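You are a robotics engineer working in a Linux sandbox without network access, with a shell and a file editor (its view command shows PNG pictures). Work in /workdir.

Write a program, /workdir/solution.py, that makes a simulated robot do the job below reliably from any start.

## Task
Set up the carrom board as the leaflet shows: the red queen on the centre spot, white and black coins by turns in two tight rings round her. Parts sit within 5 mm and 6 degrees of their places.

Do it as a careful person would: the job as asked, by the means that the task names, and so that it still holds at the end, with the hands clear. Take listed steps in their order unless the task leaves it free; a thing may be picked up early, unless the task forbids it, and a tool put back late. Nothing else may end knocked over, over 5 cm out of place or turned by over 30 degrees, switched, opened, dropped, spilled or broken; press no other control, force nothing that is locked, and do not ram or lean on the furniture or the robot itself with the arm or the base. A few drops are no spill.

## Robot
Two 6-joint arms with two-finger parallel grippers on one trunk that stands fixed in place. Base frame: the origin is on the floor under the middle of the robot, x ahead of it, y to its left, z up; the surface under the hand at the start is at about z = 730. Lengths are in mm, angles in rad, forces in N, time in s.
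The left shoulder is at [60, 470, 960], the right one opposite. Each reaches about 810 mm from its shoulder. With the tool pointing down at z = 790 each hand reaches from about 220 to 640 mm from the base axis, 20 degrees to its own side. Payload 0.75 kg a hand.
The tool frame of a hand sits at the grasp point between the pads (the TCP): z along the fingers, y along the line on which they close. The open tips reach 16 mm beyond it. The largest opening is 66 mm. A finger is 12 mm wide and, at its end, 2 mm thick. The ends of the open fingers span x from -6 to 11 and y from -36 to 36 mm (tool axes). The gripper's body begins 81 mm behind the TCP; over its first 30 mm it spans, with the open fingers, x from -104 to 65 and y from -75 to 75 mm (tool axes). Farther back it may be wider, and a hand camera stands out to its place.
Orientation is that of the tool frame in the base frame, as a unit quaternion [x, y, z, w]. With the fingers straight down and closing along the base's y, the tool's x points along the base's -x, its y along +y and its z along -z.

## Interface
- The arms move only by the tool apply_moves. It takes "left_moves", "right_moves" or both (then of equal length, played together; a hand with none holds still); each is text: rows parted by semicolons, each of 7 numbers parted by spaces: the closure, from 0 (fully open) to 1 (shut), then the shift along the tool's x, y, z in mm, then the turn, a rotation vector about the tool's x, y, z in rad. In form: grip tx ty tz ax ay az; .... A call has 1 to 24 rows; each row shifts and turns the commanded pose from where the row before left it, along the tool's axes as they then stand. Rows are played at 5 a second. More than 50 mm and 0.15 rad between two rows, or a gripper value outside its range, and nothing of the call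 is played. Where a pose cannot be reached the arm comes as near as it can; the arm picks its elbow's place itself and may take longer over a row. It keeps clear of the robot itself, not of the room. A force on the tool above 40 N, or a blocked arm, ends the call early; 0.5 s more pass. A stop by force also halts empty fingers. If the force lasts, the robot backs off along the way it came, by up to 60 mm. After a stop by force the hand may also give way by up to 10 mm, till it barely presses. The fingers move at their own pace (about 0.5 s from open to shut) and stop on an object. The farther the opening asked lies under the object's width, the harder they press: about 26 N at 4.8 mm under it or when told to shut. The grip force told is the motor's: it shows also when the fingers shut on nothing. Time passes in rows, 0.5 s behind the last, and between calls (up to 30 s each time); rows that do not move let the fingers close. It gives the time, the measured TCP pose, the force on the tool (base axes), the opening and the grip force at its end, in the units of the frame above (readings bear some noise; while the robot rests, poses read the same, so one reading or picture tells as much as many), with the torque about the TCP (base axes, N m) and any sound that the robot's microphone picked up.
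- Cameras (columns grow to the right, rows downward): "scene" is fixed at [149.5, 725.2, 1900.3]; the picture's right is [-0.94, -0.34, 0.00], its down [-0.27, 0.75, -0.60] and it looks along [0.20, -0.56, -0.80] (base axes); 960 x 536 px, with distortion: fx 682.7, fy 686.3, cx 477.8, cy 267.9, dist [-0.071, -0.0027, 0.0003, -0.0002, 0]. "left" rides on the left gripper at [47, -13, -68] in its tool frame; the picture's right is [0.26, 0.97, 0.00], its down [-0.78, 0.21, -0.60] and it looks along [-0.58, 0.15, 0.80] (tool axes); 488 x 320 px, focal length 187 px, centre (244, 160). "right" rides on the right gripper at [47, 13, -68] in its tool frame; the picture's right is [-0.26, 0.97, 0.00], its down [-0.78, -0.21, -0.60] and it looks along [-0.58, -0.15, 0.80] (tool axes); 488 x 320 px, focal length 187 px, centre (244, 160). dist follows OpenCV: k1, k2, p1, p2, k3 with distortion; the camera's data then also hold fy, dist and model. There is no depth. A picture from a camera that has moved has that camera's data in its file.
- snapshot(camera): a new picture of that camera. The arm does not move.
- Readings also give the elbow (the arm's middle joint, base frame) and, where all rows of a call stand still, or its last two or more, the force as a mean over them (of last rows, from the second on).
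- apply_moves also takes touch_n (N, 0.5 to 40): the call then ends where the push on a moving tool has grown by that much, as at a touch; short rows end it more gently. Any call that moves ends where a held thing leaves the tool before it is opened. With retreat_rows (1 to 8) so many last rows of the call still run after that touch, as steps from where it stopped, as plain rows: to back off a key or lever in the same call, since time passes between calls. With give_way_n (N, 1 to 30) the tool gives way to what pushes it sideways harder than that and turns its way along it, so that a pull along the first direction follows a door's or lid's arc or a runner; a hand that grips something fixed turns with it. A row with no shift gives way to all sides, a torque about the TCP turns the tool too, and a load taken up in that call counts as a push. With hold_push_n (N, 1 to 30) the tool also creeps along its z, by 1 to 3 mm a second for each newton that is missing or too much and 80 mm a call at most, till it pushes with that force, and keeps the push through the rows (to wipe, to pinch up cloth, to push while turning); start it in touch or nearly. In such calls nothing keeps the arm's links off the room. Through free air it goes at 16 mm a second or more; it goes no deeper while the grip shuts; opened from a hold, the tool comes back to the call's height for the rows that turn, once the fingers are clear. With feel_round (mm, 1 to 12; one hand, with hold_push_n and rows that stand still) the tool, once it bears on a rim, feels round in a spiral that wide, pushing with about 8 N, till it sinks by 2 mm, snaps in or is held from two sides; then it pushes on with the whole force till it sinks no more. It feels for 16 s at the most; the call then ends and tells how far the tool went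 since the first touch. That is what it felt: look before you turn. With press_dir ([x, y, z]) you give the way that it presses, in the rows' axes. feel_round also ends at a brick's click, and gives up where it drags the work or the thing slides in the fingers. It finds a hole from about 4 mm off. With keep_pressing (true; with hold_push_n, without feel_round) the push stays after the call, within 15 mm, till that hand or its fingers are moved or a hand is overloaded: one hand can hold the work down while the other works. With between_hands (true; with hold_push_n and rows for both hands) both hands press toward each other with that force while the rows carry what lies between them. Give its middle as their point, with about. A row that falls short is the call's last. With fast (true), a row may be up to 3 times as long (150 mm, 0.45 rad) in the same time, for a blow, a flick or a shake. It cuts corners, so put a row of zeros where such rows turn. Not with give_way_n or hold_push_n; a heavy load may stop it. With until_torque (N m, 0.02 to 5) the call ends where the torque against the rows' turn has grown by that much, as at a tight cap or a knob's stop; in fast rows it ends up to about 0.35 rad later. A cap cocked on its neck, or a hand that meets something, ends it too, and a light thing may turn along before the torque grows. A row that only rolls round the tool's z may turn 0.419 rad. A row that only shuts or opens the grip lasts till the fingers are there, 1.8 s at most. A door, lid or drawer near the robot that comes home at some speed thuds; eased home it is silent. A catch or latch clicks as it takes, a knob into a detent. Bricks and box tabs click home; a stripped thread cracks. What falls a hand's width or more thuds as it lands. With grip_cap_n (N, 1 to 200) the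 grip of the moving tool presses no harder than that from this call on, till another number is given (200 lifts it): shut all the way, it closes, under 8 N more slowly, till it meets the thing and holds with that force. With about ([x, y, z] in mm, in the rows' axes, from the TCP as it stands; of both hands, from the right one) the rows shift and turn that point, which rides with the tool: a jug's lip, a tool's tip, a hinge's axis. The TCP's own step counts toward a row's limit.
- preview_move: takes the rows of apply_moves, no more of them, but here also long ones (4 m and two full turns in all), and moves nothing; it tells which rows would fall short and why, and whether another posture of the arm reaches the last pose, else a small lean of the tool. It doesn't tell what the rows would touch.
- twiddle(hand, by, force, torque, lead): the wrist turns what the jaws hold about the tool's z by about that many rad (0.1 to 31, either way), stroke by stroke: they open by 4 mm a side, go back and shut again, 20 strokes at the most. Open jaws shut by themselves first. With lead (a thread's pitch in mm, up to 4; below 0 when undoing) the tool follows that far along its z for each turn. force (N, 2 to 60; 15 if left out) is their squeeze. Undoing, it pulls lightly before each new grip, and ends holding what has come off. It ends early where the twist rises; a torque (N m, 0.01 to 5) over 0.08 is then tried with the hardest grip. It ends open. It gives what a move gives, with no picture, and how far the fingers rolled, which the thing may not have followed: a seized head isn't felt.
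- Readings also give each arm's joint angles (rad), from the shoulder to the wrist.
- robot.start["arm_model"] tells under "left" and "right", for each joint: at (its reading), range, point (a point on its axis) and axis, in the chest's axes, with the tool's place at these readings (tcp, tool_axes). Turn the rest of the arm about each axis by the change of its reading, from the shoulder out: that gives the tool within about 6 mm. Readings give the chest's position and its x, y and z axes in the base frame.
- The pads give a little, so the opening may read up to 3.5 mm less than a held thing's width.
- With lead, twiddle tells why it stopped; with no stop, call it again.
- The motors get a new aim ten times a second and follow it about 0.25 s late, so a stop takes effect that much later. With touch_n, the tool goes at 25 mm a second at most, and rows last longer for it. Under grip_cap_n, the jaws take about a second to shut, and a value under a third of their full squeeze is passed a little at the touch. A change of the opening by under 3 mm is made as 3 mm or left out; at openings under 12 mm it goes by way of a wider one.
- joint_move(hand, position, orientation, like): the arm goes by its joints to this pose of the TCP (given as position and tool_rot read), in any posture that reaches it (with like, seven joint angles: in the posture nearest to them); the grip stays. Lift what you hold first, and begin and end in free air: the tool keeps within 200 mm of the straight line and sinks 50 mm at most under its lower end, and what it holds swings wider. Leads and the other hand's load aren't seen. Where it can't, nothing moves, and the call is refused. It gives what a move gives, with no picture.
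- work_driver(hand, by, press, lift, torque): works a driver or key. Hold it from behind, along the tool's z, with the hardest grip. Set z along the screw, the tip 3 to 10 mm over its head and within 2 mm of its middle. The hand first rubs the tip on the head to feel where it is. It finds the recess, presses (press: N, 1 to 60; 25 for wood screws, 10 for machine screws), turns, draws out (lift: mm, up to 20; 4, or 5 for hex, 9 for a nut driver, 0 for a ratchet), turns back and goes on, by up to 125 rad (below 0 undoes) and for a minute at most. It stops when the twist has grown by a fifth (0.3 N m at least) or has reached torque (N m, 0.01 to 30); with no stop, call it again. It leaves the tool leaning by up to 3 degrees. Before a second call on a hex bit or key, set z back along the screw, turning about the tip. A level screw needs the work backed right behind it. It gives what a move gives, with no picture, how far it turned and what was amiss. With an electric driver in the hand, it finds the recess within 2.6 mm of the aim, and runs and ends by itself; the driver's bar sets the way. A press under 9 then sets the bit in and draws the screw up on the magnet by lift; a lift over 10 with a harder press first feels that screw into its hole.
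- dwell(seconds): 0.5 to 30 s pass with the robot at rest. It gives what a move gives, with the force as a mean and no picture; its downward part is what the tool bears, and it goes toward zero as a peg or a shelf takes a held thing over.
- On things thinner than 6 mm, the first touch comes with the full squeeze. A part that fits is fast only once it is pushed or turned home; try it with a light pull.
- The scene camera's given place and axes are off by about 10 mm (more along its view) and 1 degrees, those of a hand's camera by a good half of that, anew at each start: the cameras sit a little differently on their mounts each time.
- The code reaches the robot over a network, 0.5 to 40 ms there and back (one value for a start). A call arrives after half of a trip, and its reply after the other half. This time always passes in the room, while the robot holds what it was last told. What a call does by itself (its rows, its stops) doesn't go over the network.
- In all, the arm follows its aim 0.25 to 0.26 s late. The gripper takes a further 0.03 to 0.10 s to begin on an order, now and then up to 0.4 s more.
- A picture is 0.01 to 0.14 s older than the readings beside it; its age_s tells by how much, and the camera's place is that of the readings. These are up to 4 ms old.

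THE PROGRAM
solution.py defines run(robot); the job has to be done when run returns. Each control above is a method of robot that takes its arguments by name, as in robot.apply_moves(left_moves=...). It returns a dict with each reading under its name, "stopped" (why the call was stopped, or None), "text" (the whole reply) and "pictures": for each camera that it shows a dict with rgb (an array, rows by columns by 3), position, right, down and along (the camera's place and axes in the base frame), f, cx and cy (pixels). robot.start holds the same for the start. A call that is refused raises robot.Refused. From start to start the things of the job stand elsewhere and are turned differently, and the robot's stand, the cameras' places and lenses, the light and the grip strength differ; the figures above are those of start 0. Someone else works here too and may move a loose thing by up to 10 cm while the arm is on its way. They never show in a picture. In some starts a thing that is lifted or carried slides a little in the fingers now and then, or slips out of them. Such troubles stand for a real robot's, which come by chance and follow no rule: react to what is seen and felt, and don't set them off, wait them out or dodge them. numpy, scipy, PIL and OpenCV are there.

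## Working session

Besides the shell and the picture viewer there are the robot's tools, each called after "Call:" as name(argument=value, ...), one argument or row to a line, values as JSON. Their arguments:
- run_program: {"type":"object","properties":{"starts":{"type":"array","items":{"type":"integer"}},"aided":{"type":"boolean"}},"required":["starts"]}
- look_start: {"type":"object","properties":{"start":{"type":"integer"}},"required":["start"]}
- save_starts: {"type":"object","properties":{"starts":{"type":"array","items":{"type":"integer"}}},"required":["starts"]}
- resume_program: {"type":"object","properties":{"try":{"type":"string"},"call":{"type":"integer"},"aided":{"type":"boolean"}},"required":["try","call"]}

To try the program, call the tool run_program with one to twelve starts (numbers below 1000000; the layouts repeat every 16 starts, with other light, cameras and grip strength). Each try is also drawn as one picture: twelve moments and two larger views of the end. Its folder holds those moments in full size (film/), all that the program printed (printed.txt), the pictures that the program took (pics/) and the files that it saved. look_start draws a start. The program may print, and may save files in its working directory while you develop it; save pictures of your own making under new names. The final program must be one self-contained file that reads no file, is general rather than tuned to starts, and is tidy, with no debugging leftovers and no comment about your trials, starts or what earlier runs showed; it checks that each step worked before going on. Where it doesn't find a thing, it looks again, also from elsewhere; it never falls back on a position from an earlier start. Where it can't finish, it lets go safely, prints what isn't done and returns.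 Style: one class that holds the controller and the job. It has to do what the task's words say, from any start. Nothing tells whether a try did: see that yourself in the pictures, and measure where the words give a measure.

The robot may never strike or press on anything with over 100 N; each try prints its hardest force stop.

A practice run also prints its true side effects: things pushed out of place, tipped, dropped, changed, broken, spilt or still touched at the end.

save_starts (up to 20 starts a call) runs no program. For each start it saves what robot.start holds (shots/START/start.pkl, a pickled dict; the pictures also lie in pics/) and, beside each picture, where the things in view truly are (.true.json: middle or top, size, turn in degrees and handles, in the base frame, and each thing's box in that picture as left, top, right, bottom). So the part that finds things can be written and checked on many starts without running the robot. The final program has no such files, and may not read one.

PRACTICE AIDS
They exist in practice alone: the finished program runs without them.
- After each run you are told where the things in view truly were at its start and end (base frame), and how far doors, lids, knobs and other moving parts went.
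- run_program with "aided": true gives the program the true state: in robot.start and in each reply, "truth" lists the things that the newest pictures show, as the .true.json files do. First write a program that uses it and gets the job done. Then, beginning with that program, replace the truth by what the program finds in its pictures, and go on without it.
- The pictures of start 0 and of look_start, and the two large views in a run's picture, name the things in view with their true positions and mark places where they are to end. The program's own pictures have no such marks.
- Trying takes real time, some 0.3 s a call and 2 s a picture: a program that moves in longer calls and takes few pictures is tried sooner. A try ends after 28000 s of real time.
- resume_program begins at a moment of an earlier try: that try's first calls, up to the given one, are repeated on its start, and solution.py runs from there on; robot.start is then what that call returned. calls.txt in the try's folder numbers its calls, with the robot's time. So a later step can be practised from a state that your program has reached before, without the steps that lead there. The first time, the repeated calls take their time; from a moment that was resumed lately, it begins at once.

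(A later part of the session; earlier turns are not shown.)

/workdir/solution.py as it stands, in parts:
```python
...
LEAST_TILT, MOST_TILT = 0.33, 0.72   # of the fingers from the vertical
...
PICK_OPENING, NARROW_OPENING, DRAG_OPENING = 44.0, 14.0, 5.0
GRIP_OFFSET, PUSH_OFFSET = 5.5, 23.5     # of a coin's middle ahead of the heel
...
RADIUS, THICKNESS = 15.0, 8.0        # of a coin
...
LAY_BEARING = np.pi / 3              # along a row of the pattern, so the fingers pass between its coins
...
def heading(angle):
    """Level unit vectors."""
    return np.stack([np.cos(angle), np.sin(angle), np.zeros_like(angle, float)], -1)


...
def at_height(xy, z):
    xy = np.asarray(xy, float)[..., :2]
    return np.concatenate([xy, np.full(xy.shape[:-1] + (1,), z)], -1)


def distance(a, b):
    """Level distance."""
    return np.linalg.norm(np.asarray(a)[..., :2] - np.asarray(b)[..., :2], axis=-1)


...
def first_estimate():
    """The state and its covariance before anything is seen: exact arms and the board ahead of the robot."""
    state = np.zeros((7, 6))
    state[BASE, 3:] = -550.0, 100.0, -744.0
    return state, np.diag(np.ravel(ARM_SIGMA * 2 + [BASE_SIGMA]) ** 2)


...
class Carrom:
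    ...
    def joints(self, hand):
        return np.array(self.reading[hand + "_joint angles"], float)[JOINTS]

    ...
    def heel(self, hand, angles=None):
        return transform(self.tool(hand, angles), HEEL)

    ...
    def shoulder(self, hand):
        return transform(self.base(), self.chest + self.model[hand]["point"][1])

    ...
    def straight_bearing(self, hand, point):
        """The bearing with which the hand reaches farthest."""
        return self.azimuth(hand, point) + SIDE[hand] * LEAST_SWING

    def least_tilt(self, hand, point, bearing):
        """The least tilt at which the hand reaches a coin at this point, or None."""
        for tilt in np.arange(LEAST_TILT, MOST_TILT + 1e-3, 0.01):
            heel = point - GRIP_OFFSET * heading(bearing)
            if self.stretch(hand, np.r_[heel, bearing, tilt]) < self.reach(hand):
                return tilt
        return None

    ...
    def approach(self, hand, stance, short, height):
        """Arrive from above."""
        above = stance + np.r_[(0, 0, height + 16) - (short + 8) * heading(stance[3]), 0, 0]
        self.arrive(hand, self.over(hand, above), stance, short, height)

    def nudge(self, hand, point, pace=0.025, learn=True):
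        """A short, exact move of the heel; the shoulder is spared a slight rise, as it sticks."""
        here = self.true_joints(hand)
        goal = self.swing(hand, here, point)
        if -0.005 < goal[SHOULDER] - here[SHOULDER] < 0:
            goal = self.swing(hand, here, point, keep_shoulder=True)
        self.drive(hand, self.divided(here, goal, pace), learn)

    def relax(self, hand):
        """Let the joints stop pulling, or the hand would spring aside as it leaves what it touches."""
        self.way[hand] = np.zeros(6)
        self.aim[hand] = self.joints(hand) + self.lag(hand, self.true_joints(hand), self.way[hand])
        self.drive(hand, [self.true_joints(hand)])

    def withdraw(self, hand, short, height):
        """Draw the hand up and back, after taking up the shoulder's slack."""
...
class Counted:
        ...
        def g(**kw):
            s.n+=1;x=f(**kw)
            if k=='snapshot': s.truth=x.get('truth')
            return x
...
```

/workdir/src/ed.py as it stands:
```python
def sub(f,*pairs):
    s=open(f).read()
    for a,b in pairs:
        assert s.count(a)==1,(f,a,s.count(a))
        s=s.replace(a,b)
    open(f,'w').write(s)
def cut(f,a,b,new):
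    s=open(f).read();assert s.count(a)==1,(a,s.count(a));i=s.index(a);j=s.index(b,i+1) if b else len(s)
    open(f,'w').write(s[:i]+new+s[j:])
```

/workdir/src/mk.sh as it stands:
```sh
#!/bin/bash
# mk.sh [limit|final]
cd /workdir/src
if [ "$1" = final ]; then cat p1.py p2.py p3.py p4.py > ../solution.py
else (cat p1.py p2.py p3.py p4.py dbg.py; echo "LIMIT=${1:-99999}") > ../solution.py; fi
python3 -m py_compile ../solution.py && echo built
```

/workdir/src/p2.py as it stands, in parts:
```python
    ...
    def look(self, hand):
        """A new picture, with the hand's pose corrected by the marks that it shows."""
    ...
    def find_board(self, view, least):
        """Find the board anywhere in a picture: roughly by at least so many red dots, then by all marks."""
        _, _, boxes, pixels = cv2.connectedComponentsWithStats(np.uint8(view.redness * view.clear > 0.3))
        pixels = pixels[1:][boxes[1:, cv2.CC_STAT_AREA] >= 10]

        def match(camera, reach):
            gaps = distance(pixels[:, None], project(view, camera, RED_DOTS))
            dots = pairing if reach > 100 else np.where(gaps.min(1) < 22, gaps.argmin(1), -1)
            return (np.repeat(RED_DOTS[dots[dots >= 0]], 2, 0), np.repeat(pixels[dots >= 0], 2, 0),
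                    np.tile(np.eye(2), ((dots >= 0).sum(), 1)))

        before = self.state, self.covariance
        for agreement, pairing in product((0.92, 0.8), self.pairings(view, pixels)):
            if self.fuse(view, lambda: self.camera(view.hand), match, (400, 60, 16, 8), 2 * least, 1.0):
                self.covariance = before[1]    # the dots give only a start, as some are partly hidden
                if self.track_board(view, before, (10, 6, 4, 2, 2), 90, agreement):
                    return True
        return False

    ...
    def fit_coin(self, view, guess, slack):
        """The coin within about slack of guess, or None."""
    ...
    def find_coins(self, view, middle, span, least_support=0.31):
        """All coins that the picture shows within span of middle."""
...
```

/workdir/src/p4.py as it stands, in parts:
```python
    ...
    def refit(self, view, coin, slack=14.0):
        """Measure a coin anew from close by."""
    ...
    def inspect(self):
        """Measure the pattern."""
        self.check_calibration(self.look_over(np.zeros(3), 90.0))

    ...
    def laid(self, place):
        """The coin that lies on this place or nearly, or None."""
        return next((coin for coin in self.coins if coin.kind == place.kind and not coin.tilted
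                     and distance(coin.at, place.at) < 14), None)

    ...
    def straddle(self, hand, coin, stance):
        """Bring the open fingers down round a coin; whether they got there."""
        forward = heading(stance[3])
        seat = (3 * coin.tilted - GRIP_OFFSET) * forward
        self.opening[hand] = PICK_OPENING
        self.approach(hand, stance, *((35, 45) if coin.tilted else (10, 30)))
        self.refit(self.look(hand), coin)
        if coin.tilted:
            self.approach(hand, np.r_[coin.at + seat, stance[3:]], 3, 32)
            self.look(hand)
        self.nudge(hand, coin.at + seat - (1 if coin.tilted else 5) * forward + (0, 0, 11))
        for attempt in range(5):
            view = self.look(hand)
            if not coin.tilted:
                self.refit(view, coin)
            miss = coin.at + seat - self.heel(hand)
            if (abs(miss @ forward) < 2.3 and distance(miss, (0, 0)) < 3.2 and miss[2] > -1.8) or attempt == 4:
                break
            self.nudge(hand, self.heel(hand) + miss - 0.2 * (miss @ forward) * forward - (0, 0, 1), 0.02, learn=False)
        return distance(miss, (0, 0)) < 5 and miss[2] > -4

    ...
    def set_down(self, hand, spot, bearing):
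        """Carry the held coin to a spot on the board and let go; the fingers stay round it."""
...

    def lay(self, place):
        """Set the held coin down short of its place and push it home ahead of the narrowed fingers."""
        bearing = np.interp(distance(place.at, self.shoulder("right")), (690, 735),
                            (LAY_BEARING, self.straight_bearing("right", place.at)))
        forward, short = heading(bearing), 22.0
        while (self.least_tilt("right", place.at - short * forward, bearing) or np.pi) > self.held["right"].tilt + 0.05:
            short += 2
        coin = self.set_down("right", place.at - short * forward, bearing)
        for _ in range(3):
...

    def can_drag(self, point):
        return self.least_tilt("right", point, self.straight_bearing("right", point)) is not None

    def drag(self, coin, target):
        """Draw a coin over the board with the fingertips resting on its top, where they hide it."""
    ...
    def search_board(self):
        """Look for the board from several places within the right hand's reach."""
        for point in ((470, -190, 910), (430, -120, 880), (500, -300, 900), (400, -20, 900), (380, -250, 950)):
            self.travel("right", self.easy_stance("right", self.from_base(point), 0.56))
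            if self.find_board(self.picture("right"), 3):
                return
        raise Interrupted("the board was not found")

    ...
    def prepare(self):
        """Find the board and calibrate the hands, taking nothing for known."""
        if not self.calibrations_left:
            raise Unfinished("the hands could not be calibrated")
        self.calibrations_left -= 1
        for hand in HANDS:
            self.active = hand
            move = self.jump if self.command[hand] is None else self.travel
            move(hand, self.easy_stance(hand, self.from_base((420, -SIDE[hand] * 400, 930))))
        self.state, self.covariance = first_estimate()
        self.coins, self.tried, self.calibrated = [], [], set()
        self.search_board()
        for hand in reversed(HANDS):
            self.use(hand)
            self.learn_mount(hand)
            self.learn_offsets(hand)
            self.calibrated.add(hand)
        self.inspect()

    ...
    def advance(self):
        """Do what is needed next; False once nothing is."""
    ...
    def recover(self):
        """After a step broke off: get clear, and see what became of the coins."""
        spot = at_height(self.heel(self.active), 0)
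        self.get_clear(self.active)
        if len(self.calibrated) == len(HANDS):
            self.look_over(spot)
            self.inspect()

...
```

View /workdir/tmp/a.png

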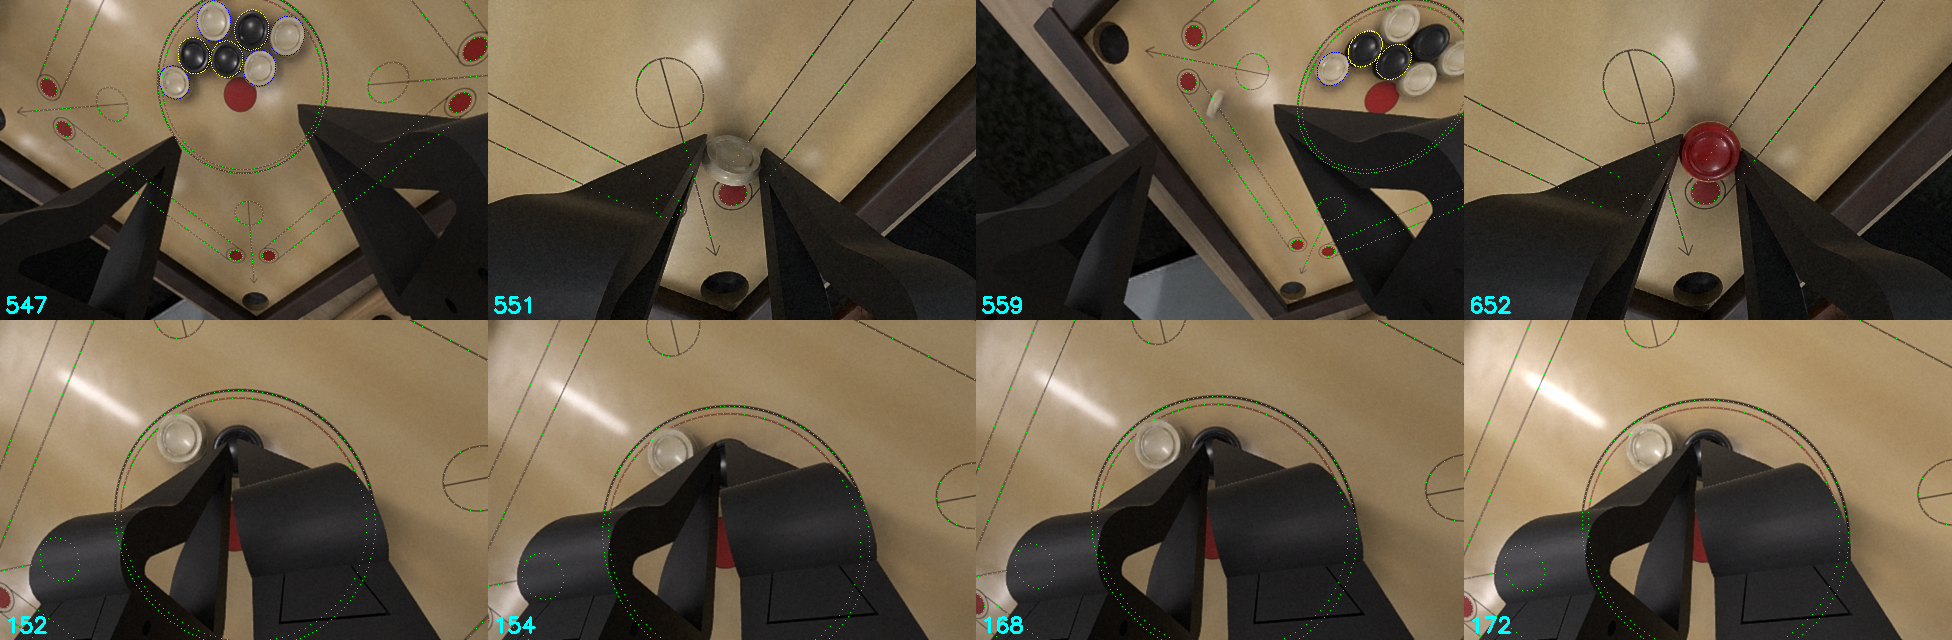

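```bash
cd /workdir/src; cat > t33.py <<'E'
import sys,re,glob,numpy as np
np.set_printoptions(precision=1,suppress=True,linewidth=200)
num=lambda s:[float(x) for x in re.findall(r'-?\d+\.?\d*',s)]
for f in sys.argv[1:]:
    L=open(f'/workdir/runs/{f}/log.txt').read().split('\n')
    for i,l in enumerate(L):
        if ' DRAG ' not in l: continue
        v=num(l);a,t=np.array(v[1:3]),np.array(v[4:6]);k=l.split()[2][0];zs=[];goal=None;end=None
        for m in L[i+1:]:
            if 'drive' in m: goal=num(m.split('goal')[1])[2]
            if ' look ' in m:
                h=num(m.split('heel')[1])
                if h[2]<10: zs.append('%.1f(%.1f)'%(h[2],goal));tilt=h[4]
            if 'seen' in m:
                P=[np.array(num(x)[:2]) for x in m.split('seen')[1].split() if x[0]==k]
                if P: end=min(P,key=lambda p:np.linalg.norm(p-t))
                break
        if end is not None and zs:
            d=(t-a)/np.linalg.norm(t-a)
            print(f[:11],int(v[0]),'tilt %.0f want %.1f got %.1f err %.1f'%(tilt,np.linalg.norm(t-a),(end-a)@d,np.linalg.norm(end-t)),*zs[:7])
E
python3 t33.py $(cd ../runs; ls -d 016_* 017* 018_* 019* 020_* 021* 022_*) | cut -c1-170
```

```text
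016_start6 93 tilt 34 want 19.8 got 10.0 err 9.8 7.4(5.5) 6.7(5.9)
016_start6 106 tilt 35 want 9.6 got 9.0 err 1.0 6.7(5.5) 6.5(5.2) 6.0(5.0) 6.3(4.5) 6.1(4.8) 6.2(4.7)
016_start6 252 tilt 21 want 97.5 got 2.0 err 95.5 7.1(5.5) 7.0(5.6)
016_start6 272 tilt 21 want 94.5 got -0.6 err 95.1 6.2(5.5) 6.4(4.7)
016_start6 285 tilt 21 want 93.8 got 1.2 err 92.6 8.3(5.5) 6.3(6.8)
016_start6 319 tilt 22 want 91.7 got 32.4 err 59.3 5.9(5.5) 5.6(4.4) 5.8(4.1)
016_start6 332 tilt 23 want 59.3 got 14.7 err 44.6 5.7(5.5) 5.8(4.2)
016_start6 343 tilt 24 want 44.6 got 16.8 err 27.8 5.8(5.5) 5.8(4.3)
016_start6 354 tilt 25 want 27.8 got -146.0 err 179.9 5.7(5.5) 5.9(4.2) 5.8(4.4) 5.5(4.3) 5.2(4.0) 5.5(3.7) 5.3(4.0)
016_start6 549 tilt 18 want 20.9 got 0.5 err 20.4 5.6(5.5)
016_start6 560 tilt 24 want 20.7 got 21.8 err 1.1 5.5(5.5) 5.6(4.0) 5.6(4.1) 5.5(4.1) 5.5(4.0)
016_start6 816 tilt 14 want 98.6 got 3.6 err 95.0 5.4(5.5) 3.9(3.9)
016_start6 829 tilt 14 want 94.7 got 1.5 err 93.2 5.5(5.5) 5.8(4.0)
016_start6 842 tilt 14 want 92.7 got 28.9 err 67.4 5.5(5.5) 3.8(4.0)
016_start6 855 tilt 14 want 89.1 got -0.1 err 89.1 7.1(5.5) 5.4(5.6)
016_start6 868 tilt 18 want 88.5 got -1.5 err 90.0 5.5(5.5)
016_start6 879 tilt 13 want 89.7 got 30.1 err 64.0 5.5(5.5) 3.4(4.0)
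016_start6 892 tilt 14 want 85.1 got 26.6 err 63.2 5.7(5.5) 3.1(4.2)
016_start6 905 tilt 18 want 81.3 got 5.2 err 79.9 5.9(5.5)
016_start6 916 tilt 14 want 81.2 got 2.2 err 79.0 5.5(5.5) 4.2(4.0)
016_start6 929 tilt 19 want 79.1 got -0.1 err 79.2 6.2(5.5)
016_start6 940 tilt 14 want 79.2 got 2.8 err 76.4 5.6(5.5) 4.5(4.1)
016_start6 953 tilt 19 want 76.1 got -0.2 err 76.3 6.7(5.5)
016_start6 964 tilt 19 want 76.3 got -0.1 err 76.4 5.7(5.5)
016_start6 975 tilt 19 want 76.0 got -0.1 err 76.2 5.7(5.5)
016_start6 986 tilt 18 want 76.1 got -0.3 err 76.4 5.5(5.5)
016_start6 997 tilt 19 want 76.2 got -0.3 err 76.4 6.0(5.5)
016_start6 1008 tilt 18 want 76.1 got -0.1 err 76.2 5.4(5.5)
016_start6 1019 tilt 19 want 75.9 got -0.3 err 76.2 5.7(5.5)
016_start6 1030 tilt 19 want 76.0 got 0.4 err 75.6 5.8(5.5)
016_start6 1041 tilt 18 want 75.3 got -1.0 err 76.3 5.3(5.5)
016_start6 1052 tilt 14 want 76.2 got 3.0 err 73.2 5.4(5.5) 5.1(3.9)
016_start6 1065 tilt 19 want 46.5 got 2.0 err 44.5 5.6(5.5)
016_start6 1076 tilt 24 want 44.9 got 19.1 err 25.7 5.4(5.5) 5.3(3.9)
016_start6 1089 tilt 19 want 93.2 got 5.9 err 90.7 5.5(5.5)
016_start6 1100 tilt 18 want 93.0 got -1.0 err 94.1 5.3(5.5)
016_start8 127 tilt 22 want 9.7 got 12.7 err 3.3 7.0(5.4) 7.0(5.5) 7.0(5.5) 6.7(5.5) 6.7(5.2) 6.7(5.2) 6.5(5.2)
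016_start8 156 tilt 24 want 3.3 got 3.7 err 1.3 7.3(5.5) 6.9(5.8) 6.9(5.4) 6.8(5.4) 6.9(5.3) 6.9(5.4) 7.0(5.4)
016_start8 286 tilt 23 want 25.3 got 56.9 err 61.3 6.9(5.4) 6.7(5.4)
016_start8 299 tilt 22 want 18.3 got 51.9 err 61.3 7.0(5.5) 7.0(5.5)
016_start8 312 tilt 22 want 14.0 got 50.9 err 61.2 7.0(5.4) 6.9(5.5)
016_start8 325 tilt 23 want 9.2 got 53.4 err 61.2 6.9(5.4) 7.0(5.4)
016_start8 338 tilt 25 want 6.9 got 3.8 err 3.3 7.0(5.5) 7.0(5.5) 6.8(5.5) 6.8(5.3) 6.7(5.3)
016_start8 355 tilt 22 want 3.3 got 6.5 err 3.3 6.8(5.5) 6.6(5.3) 6.7(5.1) 6.6(5.2) 6.7(5.1) 6.6(5.2) 6.5(5.1)
016_start8 430 tilt 23 want 2.6 got 2.1 err 1.0 6.9(5.6) 6.8(5.4) 6.6(5.3) 6.4(5.1) 6.4(4.9) 6.7(4.9) 6.5(5.2)
016_start8 703 tilt 14 want 100.3 got -2.2 err 102.5 6.7(5.5) 2.8(2.9)
016_start8 716 tilt 14 want 101.7 got -0.1 err 101.8 6.8(5.4) 4.4(5.3)
016_start8 729 tilt 14 want 100.9 got 1.0 err 100.0 6.8(5.5) 4.8(5.3)
016_start8 742 tilt 14 want 99.0 got 0.1 err 99.0 6.9(5.5) 4.1(5.4)
016_start8 755 tilt 14 want 98.2 got 0.0 err 98.1 6.8(5.5) 3.7(2.7)
016_start8 768 tilt 14 want 97.3 got 1.6 err 95.7 6.8(5.5) 4.7(5.3)
016_start8 781 tilt 14 want 94.7 got 0.2 err 94.6 6.7(5.5) 3.4(2.7)
016_start8 794 tilt 18 want 93.6 got -73.5 err 169.4 6.7(5.5)
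016_start8 805 tilt 14 want 93.8 got -0.2 err 94.1 6.7(5.5) 2.7(2.7)
016_start8 818 tilt 14 want 93.5 got 0.4 err 93.1 6.7(5.5) 2.7(2.9)
016_start8 831 tilt 18 want 92.1 got -75.3 err 169.4 6.7(5.5)
016_start8 842 tilt 19 want 92.9 got -74.4 err 169.4 6.7(5.5)
016_start8 853 tilt 14 want 92.8 got 0.0 err 92.8 6.6(5.5) 3.5(2.6)
016_start8 866 tilt 19 want 91.8 got -75.6 err 169.4 6.8(5.5)
016_start8 877 tilt 14 want 92.5 got -0.1 err 92.6 6.5(5.5) 3.2(2.7)
016_start8 890 tilt 14 want 91.3 got -0.3 err 91.6 6.7(5.5) 5.0(5.2)
016_start8 903 tilt 14 want 90.6 got 0.1 err 90.5 6.6(5.5) 4.0(2.7)
016_start8 916 tilt 14 want 89.4 got 0.8 err 88.7 6.5(5.5) 3.4(2.5)
016_start8 929 tilt 14 want 87.7 got -0.2 err 87.9 6.7(5.5) 2.8(2.8)
016_start8 942 tilt 15 want 87.0 got -1.0 err 88.0 6.6(5.5) 2.7(2.7)
016_start8 955 tilt 15 want 87.3 got -0.2 err 87.5 6.6(5.5) 3.2(2.7)
016_start8 968 tilt 19 want 86.9 got -80.6 err 169.5 6.6(5.5)
016_start8 979 tilt 15 want 87.0 got 1.3 err 85.7 6.6(5.5) 3.6(2.6)
016_start8 992 tilt 15 want 85.2 got 1.2 err 84.0 6.7(5.4) 3.6(2.7)
016_start8 1016 tilt 19 want 84.1 got -83.5 err 169.7 6.7(5.4)
016_start8 1027 tilt 15 want 83.6 got 0.9 err 82.8 6.7(5.5) 3.4(2.7)
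016_start8 1040 tilt 15 want 82.3 got 1.8 err 80.5 6.7(5.5) 3.7(2.7)
016_start8 1053 tilt 14 want 80.4 got 1.7 err 78.7 6.7(5.5) 2.7(2.9)
016_start8 1066 tilt 15 want 78.3 got 1.3 err 77.0 6.7(5.5) 3.3(2.9)
016_start8 1079 tilt 15 want 77.2 got -0.2 err 77.4 6.6(5.5) 3.5(2.9)
017_start16 112 tilt 18 want 4.0 got 4.5 err 2.2 6.7(5.0) 6.5(5.6) 6.5(5.8)
017_start16 128 tilt 20 want 4.0 got 3.9 err 1.2 6.6(5.0) 6.5(5.6) 6.5(5.7) 6.5(6.1) 6.4(6.1)
017_start16 148 tilt 20 want 6.0 got 2.2 err 3.8 9.6(11.0) 6.5(5.0) 6.6(5.7)
017_start16 162 tilt 20 want 6.0 got 6.9 err 2.1 6.5(5.0) 6.5(5.2) 6.5(5.6) 6.2(6.0) 6.4(5.8)
017_start16 182 tilt 18 want 3.0 got 1.2 err 2.1 6.3(5.0) 6.0(5.7) 6.0(5.8) 6.3(5.7) 6.4(5.8)
017_start16 202 tilt 18 want 3.0 got 2.4 err 1.5 6.4(5.0) 6.1(5.3) 6.3(5.2)
017_start16 218 tilt 18 want 10.0 got 11.0 err 1.1 6.3(5.0) 6.2(4.3) 6.1(4.6) 6.1(4.9) 6.1(5.2) 6.1(5.3) 6.1(5.4)
017_start16 246 tilt 6 want 81.8 got 83.0 err 1.3 8.9(11.0) 6.4(5.0) 6.1(0.5) 6.1(2.4) 6.4(2.4) 6.9(2.7) 7.1(5.1)
017_start16 270 tilt 18 want 4.9 got 4.3 err 0.9 9.9(11.0) 5.8(5.0) 5.5(4.5) 5.5(4.9) 5.6(5.3)
017_start16 288 tilt 20 want 5.0 got 5.8 err 2.3 5.8(5.0) 5.7(4.9) 5.7(5.3) 5.6(5.3) 5.7(5.2)
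017_start16 308 tilt 37 want 72.7 got 64.2 err 8.6 5.8(5.0) 5.8(1.8) 5.9(1.8) 6.3(2.8)
017_start16 326 tilt 17 want 4.0 got 4.0 err 0.8 5.5(5.0) 5.5(4.4) 5.5(4.5) 5.4(4.8)
017_start19 98 tilt 18 want 4.0 got 1.3 err 2.7 8.9(11.0) 7.4(5.0) 7.2(6.0) 7.2(6.1) 7.4(6.2) 7.1(6.5)
017_start19 118 tilt 21 want 4.0 got 2.2 err 2.6 7.4(5.0) 7.1(6.1) 7.0(6.1) 7.2(6.2) 7.1(6.3) 7.1(6.4) 7.0(6.4)
017_start19 148 tilt 22 want 6.0 got 0.8 err 5.2 7.4(11.0) 7.3(5.0) 7.3(6.1)
017_start19 162 tilt 21 want 6.0 got 1.3 err 4.8 9.8(11.0) 7.1(5.0) 7.2(5.8) 6.9(6.4) 6.8(6.4) 6.9(6.5) 6.8(6.5)
017_start19 186 tilt 20 want 3.0 got 1.4 err 1.6 7.2(5.0) 7.0(6.2) 6.8(6.3) 6.9(6.3) 7.0(6.4) 6.9(6.5) 7.0(6.5)
017_start19 221 tilt 18 want 9.9 got -6.2 err 16.2 7.4(11.0) 6.9(5.0) 6.7(5.0) 6.6(5.1) 6.7(5.2) 5.2(5.3) 2.7(5.8)
017_start19 255 tilt 5 want 93.7 got 0.8 err 93.0 7.2(11.0) 7.1(5.0) 3.8(0.1) -1.2(3.0) 1.1(3.0) 1.8(1.6) 5.4(6.3)
017_start19 286 tilt 22 want 5.0 got 1.7 err 3.3 8.4(11.0) 6.6(5.0) 6.5(5.5) 6.4(6.0) 6.4(6.0) 6.4(6.1) 6.4(6.1)
017_start19 308 tilt 16 want 28.9 got 2.3 err 26.6 6.7(11.0) 6.6(5.0) 3.8(1.8) 0.5(2.9) 2.6(6.1) 8.3(6.1)
018_start4 771 tilt 19 want 3.6 got 2.7 err 2.0 6.4(4.9) 6.0(5.8)
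018_start4 861 tilt 20 want 4.1 got 2.5 err 2.3 6.8(4.9) 6.2(6.2)
018_start6 128 tilt 36 want 2.8 got 1.4 err 1.4 5.9(5.0) 4.8(5.1) 5.3(5.4)
020_start10 727 tilt 15 want 71.8 got 3.9 err 67.9 -0.1(3.0) 2.9(3.0) 1.1(0.9) 4.0(6.2) 4.9(4.3) 6.0(4.4) 5.5(5.6)
020_start11 604 tilt 19 want 33.3 got 14.1 err 21.1 8.8(5.0) 7.0(3.0) 7.0(4.9) 6.7(6.0) 2.0(6.0) 4.8(6.1) 5.4(6.6)
020_start11 662 tilt 21 want 73.9 got 17.5 err 56.5 6.1(5.1) 5.3(2.1) 3.1(2.1) 3.3(2.7) 4.7(5.7) 7.5(5.5) 4.4(5.3)
020_start12 705 tilt 20 want 31.9 got 19.2 err 13.3 7.8(5.0) 6.5(3.0) 6.6(5.2) 6.3(6.1) 6.2(6.1) 6.4(6.1) 6.3(6.3)
020_start13 727 tilt 20 want 32.8 got 19.3 err 13.7 6.5(5.0) 6.4(2.5) 6.2(4.9) 6.2(5.2) 6.1(5.3) 6.1(5.3) 5.9(5.5)
020_start13 781 tilt 22 want 74.2 got 17.9 err 56.4 6.6(5.0) 5.5(2.6) 3.7(2.6) 4.6(3.1) 4.3(6.0) 5.1(4.9)
020_start13 1088 tilt 16 want 73.6 got 6.0 err 67.6 -1.2(3.0) 3.6(3.0) 2.9(2.0) 4.4(6.2) 3.8(4.7)
020_start5 670 tilt 20 want 33.6 got 20.7 err 13.8 6.7(5.0) 6.8(2.7) 6.9(4.7) 6.5(4.9) 6.5(4.7) 6.5(4.7) 6.3(5.1)
021_start2 424 tilt 13 want 77.4 got 73.7 err 3.7 7.4(5.1) 7.2(3.1) 7.7(3.1) 7.1(3.1) 7.5(3.1) 7.3(3.8) 7.7(4.7)
021_start2 466 tilt 14 want 181.0 got 172.9 err 8.1 7.8(5.1) 7.9(3.1) 8.9(3.1) 8.8(3.1) 8.4(3.1) 9.2(3.1) 8.8(3.1)
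021_start2 659 tilt 18 want 11.5 got 8.1 err 3.6 7.1(4.9) 7.2(4.4) 6.9(5.5) 7.3(5.5) 7.3(6.5) 7.7(6.6) 7.7(6.5)
021_start2 685 tilt 19 want 3.6 got 1.5 err 3.1 9.8(5.1) 6.8(6.2) 6.8(6.1) 7.3(6.1) 7.0(6.4) 7.5(6.5) 7.6(6.6)
021_start2 756 tilt 19 want 13.7 got 14.1 err 2.2 7.1(5.1) 6.8(4.8) 6.5(6.0) 6.8(6.4) 6.7(6.6)
021_start2 1228 tilt 20 want 5.5 got 5.6 err 1.1 6.8(5.1) 7.4(5.7) 7.3(6.2) 7.0(6.1) 7.1(6.2) 7.0(6.3) 7.0(6.3)
021_start2 1342 tilt 15 want 191.6 got 192.0 err 4.7 6.3(5.0) 5.7(0.8) 7.3(2.3) 7.9(2.3) 8.5(2.3) 9.0(2.3)
021_start2 1442 tilt 15 want 26.2 got 25.0 err 1.6 6.1(5.1) 6.2(2.1) 6.1(3.8) 6.5(4.5) 6.4(4.9) 5.8(5.1) 6.3(5.3)
021_start22 462 tilt 24 want 13.5 got -2.5 err 16.0 7.8(15.9) 7.6(10.9) 7.8(4.9) 6.7(2.6) 4.0(5.1) 3.7(4.4)
021_start22 480 tilt 39 want 73.1 got 8.0 err 65.2 6.5(5.1) 6.6(2.5) -2.3(2.5) -2.6(0.9) 1.9(4.2) -0.6(6.0) 2.7(5.8)
021_start22 548 tilt 34 want 4.8 got 1.0 err 3.9 9.4(12.1) 6.7(5.1) 6.7(5.5) 6.7(6.0) 6.5(6.2) 6.4(6.2) 6.3(6.3)
021_start22 572 tilt 34 want 3.9 got 0.9 err 3.0 9.5(12.1) 6.6(5.1) 6.3(5.2) 6.5(5.1) 6.4(6.1) 6.3(6.2)
021_start22 847 tilt 26 want 3.8 got 0.6 err 3.3 6.3(5.0) 6.2(5.4) 6.0(5.6) 6.3(5.7)
021_start22 865 tilt 26 want 3.3 got 1.1 err 2.2 8.5(12.1) 6.8(5.1) 6.1(6.0) 6.1(6.2) 6.0(6.0) 6.0(5.9) 6.0(5.9)
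021_start24 137 tilt 23 want 13.4 got 13.5 err 0.3 8.3(12.1) 6.1(5.1) 5.8(3.9) 5.6(5.4) 5.4(5.5) 5.5(5.1) 5.6(5.2)
021_start24 212 tilt 19 want 3.3 got 0.4 err 3.0 7.7(12.1) 6.6(5.1) 6.4(6.1) 6.4(6.1)
021_start24 253 tilt 20 want 3.5 got 3.3 err 0.5 7.3(5.1) 7.3(6.3) 7.2(6.5)
021_start24 838 tilt 23 want 5.0 got 5.4 err 1.6 7.3(5.1) 7.3(6.6) 7.1(6.6) 7.1(6.6) 7.3(6.6)
022_start25 190 tilt 37 want 3.6 got 2.8 err 0.9 6.0(5.0) 6.0(5.2)
022_start25 427 tilt 37 want 8.3 got 1.5 err 6.9 5.9(5.1) 6.1(4.3) 6.0(5.4)
022_start25 443 tilt 36 want 6.9 got 7.6 err 1.1 5.9(5.1) 5.9(4.6) 5.8(5.4)
022_start38 144 tilt 35 want 8.2 got 1.1 err 7.1 6.7(4.8) 5.8(5.2)
022_start38 158 tilt 34 want 7.1 got 2.3 err 4.8 8.5(12.0) 5.5(5.0) 5.2(4.1) 5.3(4.8) 5.3(5.0)
022_start38 176 tilt 34 want 4.8 got 0.4 err 4.4 9.7(12.0) 5.4(5.0) 5.3(4.3)
022_start38 190 tilt 35 want 4.4 got 1.5 err 2.9 9.4(11.9) 5.2(4.9) 5.4(4.2) 5.4(4.8)
022_start38 251 tilt 29 want 5.9 got 1.1 err 4.9 5.2(4.8) 5.6(4.0)
022_start38 265 tilt 28 want 4.9 got 0.9 err 4.0 5.4(4.9) 5.4(4.4) 5.4(4.8) 5.2(4.9) 5.0(4.9) 5.1(4.9) 5.2(4.9)
022_start38 291 tilt 28 want 4.0 got 1.5 err 2.5 8.6(15.8) 8.5(4.8) 5.5(6.0)
```

```bash
cd /workdir/src; python3 - <<'E'
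from ed import *
sub('p2.py',('product((0.92, 0.8), self.pairings','product((0.92, 0.8, 0.65), self.pairings'))
sub('p4.py',('''        self.search_board()
''','''        self.search_board()
        self.covariance = first_estimate()[1]    # that first sight of the board is only a guide
'''),
('''        seat = (3 * coin.tilted - GRIP_OFFSET) * forward
''','''        # The more the fingers lean, the less of their pads lies ahead of the heel.
        seat = (3 * coin.tilted - np.interp(stance[4], (LEAST_TILT, MOST_TILT), (GRIP_OFFSET, 2.0))) * forward
'''))
cut('p4.py','    def lay(self, place):','    def can_drag','''    def get_behind(self, coin, forward):
        """Bring the fingers down to the board behind a coin and narrow them."""
        for _ in range(3):
            self.nudge("right", coin.at - (PUSH_OFFSET + 5) * forward + (0, 0, 1.5), 0.05)
            self.refit(self.look("right"), coin)
            if (coin.at - self.heel("right")) @ forward > PUSH_OFFSET + 0.5:
                break
        self.opening["right"] = NARROW_OPENING
        for _ in range(3):
            self.nudge("right", at_height(self.heel("right"), min(self.heel("right")[2], self.push_height())),
                       learn=False)
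            if self.heel("right")[2] < 1:
                break

    def push_height(self):
        """Fingers that lean far are kept on the board, as they ride up on a coin more easily."""
        return np.interp(self.stance("right")[4], (LEAST_TILT, 0.45), (0.0, -2.0))

    def push(self, coin, target, forward):
        """Push a coin home ahead of the narrowed fingers; False if they ride up on it."""
        ahead = PUSH_OFFSET * forward
        for _ in range(12):
            left = (target - coin.at) @ forward
            if left < 0.9:
                break
            if ahead @ forward < 18.5 and self.heel("right")[2] > 1.5:
                return False
            goal = target - max(0.0, 0.3 * left - 0.6, left - 24) * forward
            self.nudge("right", at_height(goal - ahead, self.push_height()), np.clip(left / 900, 0.005, 0.025),
                       learn=False)
            coin.at = at_height(self.heel("right") + ahead, 0)
            self.refit(self.look("right"), coin)
            ahead = at_height(coin.at - self.heel("right"), 0)
        return True

    def lay(self, place):
        """Set the held coin down short of its place and push it home."""
        bearing = np.interp(distance(place.at, self.shoulder("right")), (690, 735),
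                            (LAY_BEARING, self.straight_bearing("right", place.at)))
        forward, short = heading(bearing), 22.0
        while (self.least_tilt("right", place.at - short * forward, bearing) or np.pi) > self.held["right"].tilt + 0.05:
            short += 2
        coin = self.set_down("right", place.at - short * forward, bearing)
        for _ in range(5):
            self.get_behind(coin, forward)
            if self.push(coin, place.at, forward):
                break
            self.relax("right")
            self.withdraw("right", 0, 10)
        self.withdraw("right", 25, 30)
        self.inspect()

''')
E
cat x_drag.py; cat > x_drag2.py <<'E'

class Exp(Dbg):
    def trial(s,coin,target,opening,offset,depth,extra,pace):
        far = distance(coin.at, s.shoulder("right")) > 640
        bearing = (s.straight_bearing if far else s.easy_bearing)("right", coin.at)
        forward = heading(bearing)
        seat = (0, 0, THICKNESS) - offset * forward
        stance = np.r_[coin.at + seat, bearing, s.least_tilt("right", coin.at, bearing) or MOST_TILT]
        s.opening["right"] = opening
        s.approach("right", stance, 14, 22)
        s.refit(s.look("right"), coin);c0=coin.at.copy()
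        for short, height in ((3, 8), (0.5, 3), (0, -depth)):
            s.nudge("right", coin.at + seat - short * forward + (0, 0, height), 0.02, learn=False)
            s.look("right")
        h0=s.heel('right');lag0=(s.aim['right']-s.joints('right'))[1];f0=s.reading['right_contact_force'][2]
        s.nudge("right", h0+(target-c0)-(0,0,extra),pace, learn=False)
        v=s.look("right");h1=s.heel('right');lag1=(s.aim['right']-s.joints('right'))[1];f1=s.reading['right_contact_force'][2]
        F=[f for f in s.find_coins(v,target,8,0.0)+[s.fit_coin(v,target,3.0)] if f];mid=max(F,key=lambda f:f.support) if F else None
        s.relax("right");s.withdraw("right", 0, 30);s.withdraw('right',14,0)
        coin.at=(c0+target)/2
        s.refit(s.look('right'),coin)
        d=at_height(h1-h0,0);u=d/np.linalg.norm(d);g=coin.at-c0
        print('T',opening,offset,depth,extra,pace,'dir %.0f'%np.degrees(np.arccos(u@forward)),'hand %.1f got %.1f side %.1f'%(np.linalg.norm(d),g@u,np.cross(u,g)[2]),'z %.1f %.1f lag %.0f %.0f f %.0f %.0f'%(h0[2],h1[2],1e3*lag0,1e3*lag1,f0,f1),'seen',mid and '%.1f/%.2f'%((mid.at-c0)@u,mid.support),file=s.g,flush=True)
    def work(s):
        s.g=open('trials.txt','w')
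        while not s.laid(s.places[0]) or not s.laid(s.places[1]):
            try: s.advance()
            except Interrupted: s.recover()
        coin=s.laid(s.places[1]);rng=np.random.default_rng(1)
        home=np.array([25.0,0,0])
        try:
            s.drag(coin,home)
        except Interrupted: s.recover()
        P=[(o,f,d,e,p) for o,f in ((5,5.5),(14,8.5)) for d,e in ((2,0),(3,1),(5,3)) for p in (0.005,0.05)]*3
        for k,p in enumerate(P):
            try:
                coin=min([c for c in s.coins if c.kind=='black'],key=lambda c:distance(c.at,home))
                way=home+4*heading(rng.uniform(0,7))-coin.at;way[2]=0
                s.phase='drag';s.trial(coin,coin.at+6*way/np.linalg.norm(way),*p)
            except Interrupted as e:
                print('T',p,e,file=s.g,flush=True);s.recover()
        raise SystemExit
Dbg=Exp
E
./mk.sh 2000; cat x_drag2.py >> ../solution.py; python3 -m py_compile ../solution.py
```

```text
class Exp(Dbg):
    def find_coins(s,v,m,span,*a):
        F=super().find_coins(v,m,span,*a)
        if s.phase=='drag' and span==9:
            b=s.stance('right')[3]
            s.L('     under',*[(c.at,'rel',np.array([(c.at-s.heel('right'))@heading(b),(c.at-s.heel('right'))@heading(b+np.pi/2)]),'%.2f'%c.support) for c in F],'F',np.array(s.reading['right_contact_force']))
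        return F
    def set_up(s):
        while not s.laid(s.places[0]): s.advance()
        rng=np.random.default_rng(1)
        for k in range(12):
            c=min(s.coins,key=lambda c:distance(c.at,(0,0)))
            r=[4,4,6,6,3,3,10,60,5,5,60,4][k]
            t=c.at+r*heading(rng.uniform(0,6.28))
            if r==60: t=np.array([[-20.,-20,0],[30,30,0]][k>8])
            a=c.at.copy();n=s.robot.n
            try: s.drag(c,t)
            except Interrupted as e: print(e);s.recover()
            c=min(s.coins,key=lambda c:distance(c.at,(0,0)))
            print(n,'want',(t-a)[:2],'err',(c.at-t)[:2],'calls',s.robot.n-n)
Dbg=Exp
built
```

Call:
run_program(
  starts=[38,19,41],
)

```text
start 38: the program ran to its end; ended at 687 s after 658 calls; force stops 0; side effects: none; picture: runs/023_start38/film.png
truly, at the start (base frame, mm): carrom board middle [590.0, -82.0, 744.0], turned -90.0 degrees; red queen middle [609.0, 306.0, 740.0], turned 0.0 degrees; white carrom coin middle [408.0, 244.0, 740.0], turned 0.0 degrees; white carrom coin middle [458.0, 248.0, 740.0], turned 0.0 degrees; white carrom coin middle [511.0, 246.0, 740.0], turned 0.0 degrees; white carrom coin middle [558.0, 249.0, 740.0], turned 0.0 degrees; white carrom coin middle [612.0, 246.0, 740.0], turned 0.0 degrees; white carrom coin middle [409.0, 305.0, 740.0], turned 0.0 degrees; white carrom coin middle [461.0, 305.0, 740.0], turned 0.0 degrees; white carrom coin middle [509.0, 304.0, 740.0], turned 0.0 degrees; white carrom coin middle [561.0, 307.0, 740.0], turned 0.0 degrees; black carrom coin middle [399.0, -514.0, 740.0], turned 8.0 degrees; black carrom coin middle [453.0, -504.0, 740.0], turned 8.0 degrees; black carrom coin middle [502.0, -496.0, 740.0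], turned 8.0 degrees; black carrom coin middle [549.0, -487.0, 740.0], turned 8.0 degrees; black carrom coin middle [598.0, -482.0, 740.0], turned 8.0 degrees
truly, at the end (base frame, mm): carrom board middle [591.0, -81.0, 744.0], turned -90.0 degrees; red queen middle [609.0, 306.0, 740.0], turned 0.0 degrees; white carrom coin middle [408.0, 244.0, 740.0], turned 0.0 degrees; white carrom coin middle [558.0, 249.0, 740.0], turned 0.0 degrees; white carrom coin middle [621.0, -29.0, 748.0], turned -46.0 degrees; white carrom coin middle [409.0, 305.0, 740.0], turned 0.0 degrees; white carrom coin middle [461.0, 305.0, 740.0], turned 0.0 degrees; white carrom coin middle [509.0, 304.0, 740.0], turned 0.0 degrees; white carrom coin middle [561.0, 307.0, 740.0], turned 0.0 degrees; black carrom coin middle [503.0, -496.0, 740.0], turned 9.0 degrees; black carrom coin middle [550.0, -487.0, 740.0], turned 9.0 degrees; black carrom coin middle [658.0, -40.0, 748.0], turned 37.0 degrees; black carrom coin middle [394.0, -456.0, 740.0], turned 9.0 degrees; white coin tray middle [510.0, 275.0, 737.0], turned 0.0 degrees; carrom leaflet middle [963.0, -86.0, 863.0], turned -92.0 degrees; black coin tray middle [496.0, -468.0, 737.0], turned 9.0 degrees
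calls 658 real 406 err w0.2 - - - - - - - - - - - - - - - - - - | search52 search54 drag128

start 19: the program ran to its end; ended at 637 s after 645 calls; force stops 0; side effects: none; picture: runs/023_start19/film.png
truly, at the start (base frame, mm): carrom board middle [538.0, -97.0, 744.0], turned -90.0 degrees; red queen middle [550.0, 295.0, 740.0], turned -3.0 degrees; white carrom coin middle [345.0, 243.0, 740.0], turned -3.0 degrees; white carrom coin middle [396.0, 244.0, 740.0], turned -3.0 degrees; white carrom coin middle [449.0, 240.0, 740.0], turned -3.0 degrees; white carrom coin middle [496.0, 240.0, 740.0], turned -3.0 degrees; white carrom coin middle [549.0, 234.0, 740.0], turned -3.0 degrees; white carrom coin middle [350.0, 304.0, 740.0], turned -3.0 degrees; white carrom coin middle [402.0, 301.0, 740.0], turned -3.0 degrees; white carrom coin middle [450.0, 297.0, 740.0], turned -3.0 degrees; white carrom coin middle [501.0, 297.0, 740.0], turned -3.0 degrees; black carrom coin middle [327.0, -482.0, 740.0], turned -1.0 degrees; black carrom coin middle [381.0, -481.0, 740.0], turned -1.0 degrees; black carrom coin middle [431.0, -481.0, 740.0], turned -1.0 degrees; black carrom coin middle [479.0, -480.0, 740.0], turned -1.0 degrees; black carrom coin middle [529.0, -483.0, 740.0], turned -1.0 degrees
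truly, at the end (base frame, mm): carrom board middle [539.0, -96.0, 744.0], turned -90.0 degrees; red queen middle [550.0, 295.0, 740.0], turned -3.0 degrees; white carrom coin middle [345.0, 243.0, 740.0], turned -3.0 degrees; white carrom coin middle [396.0, 244.0, 740.0], turned -3.0 degrees; white carrom coin middle [350.0, 304.0, 740.0], turned -3.0 degrees; white carrom coin middle [402.0, 301.0, 740.0], turned -3.0 degrees; white carrom coin middle [450.0, 297.0, 740.0], turned -3.0 degrees; white carrom coin middle [569.0, -42.0, 748.0], turned -41.0 degrees; black carrom coin middle [327.0, -482.0, 740.0], turned -1.0 degrees; black carrom coin middle [381.0, -481.0, 740.0], turned -1.0 degrees; black carrom coin middle [431.0, -481.0, 740.0], turned -1.0 degrees; black carrom coin middle [480.0, -480.0, 740.0], turned -1.0 degrees; black carrom coin middle [576.0, -80.0, 748.0], turned 11.0 degrees; black carrom coin middle [331.0, -424.0, 740.0], turned -1.0 degrees; black carrom coin middle [379.0, -421.0, 740.0], turned -1.0 degrees; black carrom coin middle [431.0, -423.0, 740.0], turned -1.0 degrees
calls 645 real 383 err w1.4 - - - - - - - - - - - - - - - - - - | search52 search56 drag125

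start 41: the program ran to its end; ended at 707 s after 669 calls; force stops 0; side effects: none; picture: runs/023_start41/film.png
truly, at the start (base frame, mm): carrom board middle [638.0, -97.0, 744.0], turned -90.0 degrees; red queen middle [665.0, 313.0, 740.0], turned -12.0 degrees; white carrom coin middle [455.0, 295.0, 740.0], turned -12.0 degrees; white carrom coin middle [505.0, 288.0, 740.0], turned -12.0 degrees; white carrom coin middle [556.0, 275.0, 740.0], turned -12.0 degrees; white carrom coin middle [603.0, 267.0, 740.0], turned -12.0 degrees; white carrom coin middle [654.0, 253.0, 740.0], turned -12.0 degrees; white carrom coin middle [469.0, 355.0, 740.0], turned -12.0 degrees; white carrom coin middle [519.0, 343.0, 740.0], turned -12.0 degrees; white carrom coin middle [566.0, 332.0, 740.0], turned -12.0 degrees; white carrom coin middle [617.0, 324.0, 740.0], turned -12.0 degrees; black carrom coin middle [452.0, -516.0, 740.0], turned 8.0 degrees; black carrom coin middle [506.0, -506.0, 740.0], turned 8.0 degrees; black carrom coin middle [555.0, -498.0, 740.0], turned 8.0 degrees; black carrom coin middle [602.0, -489.0, 740.0], turned 8.0 degrees; black carrom coin middle [652.0, -484.0, 740.0], turned 8.0 degrees
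truly, at the end (base frame, mm): carrom board middle [638.0, -97.0, 744.0], turned -90.0 degrees; red queen middle [665.0, 313.0, 740.0], turned -12.0 degrees; white carrom coin middle [455.0, 295.0, 740.0], turned -12.0 degrees; white carrom coin middle [556.0, 275.0, 740.0], turned -12.0 degrees; white carrom coin middle [603.0, 267.0, 740.0], turned -12.0 degrees; white carrom coin middle [670.0, -43.0, 748.0], turned -62.0 degrees; white carrom coin middle [469.0, 355.0, 740.0], turned -12.0 degrees; white carrom coin middle [519.0, 343.0, 740.0], turned -12.0 degrees; white carrom coin middle [566.0, 332.0, 740.0], turned -12.0 degrees; white carrom coin middle [617.0, 324.0, 740.0], turned -12.0 degrees; black carrom coin middle [452.0, -516.0, 740.0], turned 8.0 degrees; black carrom coin middle [506.0, -506.0, 740.0], turned 8.0 degrees; black carrom coin middle [674.0, -90.0, 748.0], turned 9.0 degrees; black carrom coin middle [447.0, -458.0, 740.0], turned 8.0 degrees; black carrom coin middle [494.0, -447.0, 740.0], turned 8.0 degrees; black carrom coin middle [545.0, -440.0, 740.0], turned 8.0 degrees
calls 669 real 416 err w1.0 - - - - - - - - - - - - - - - - - - | search52 search56 recover107 drag147
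```

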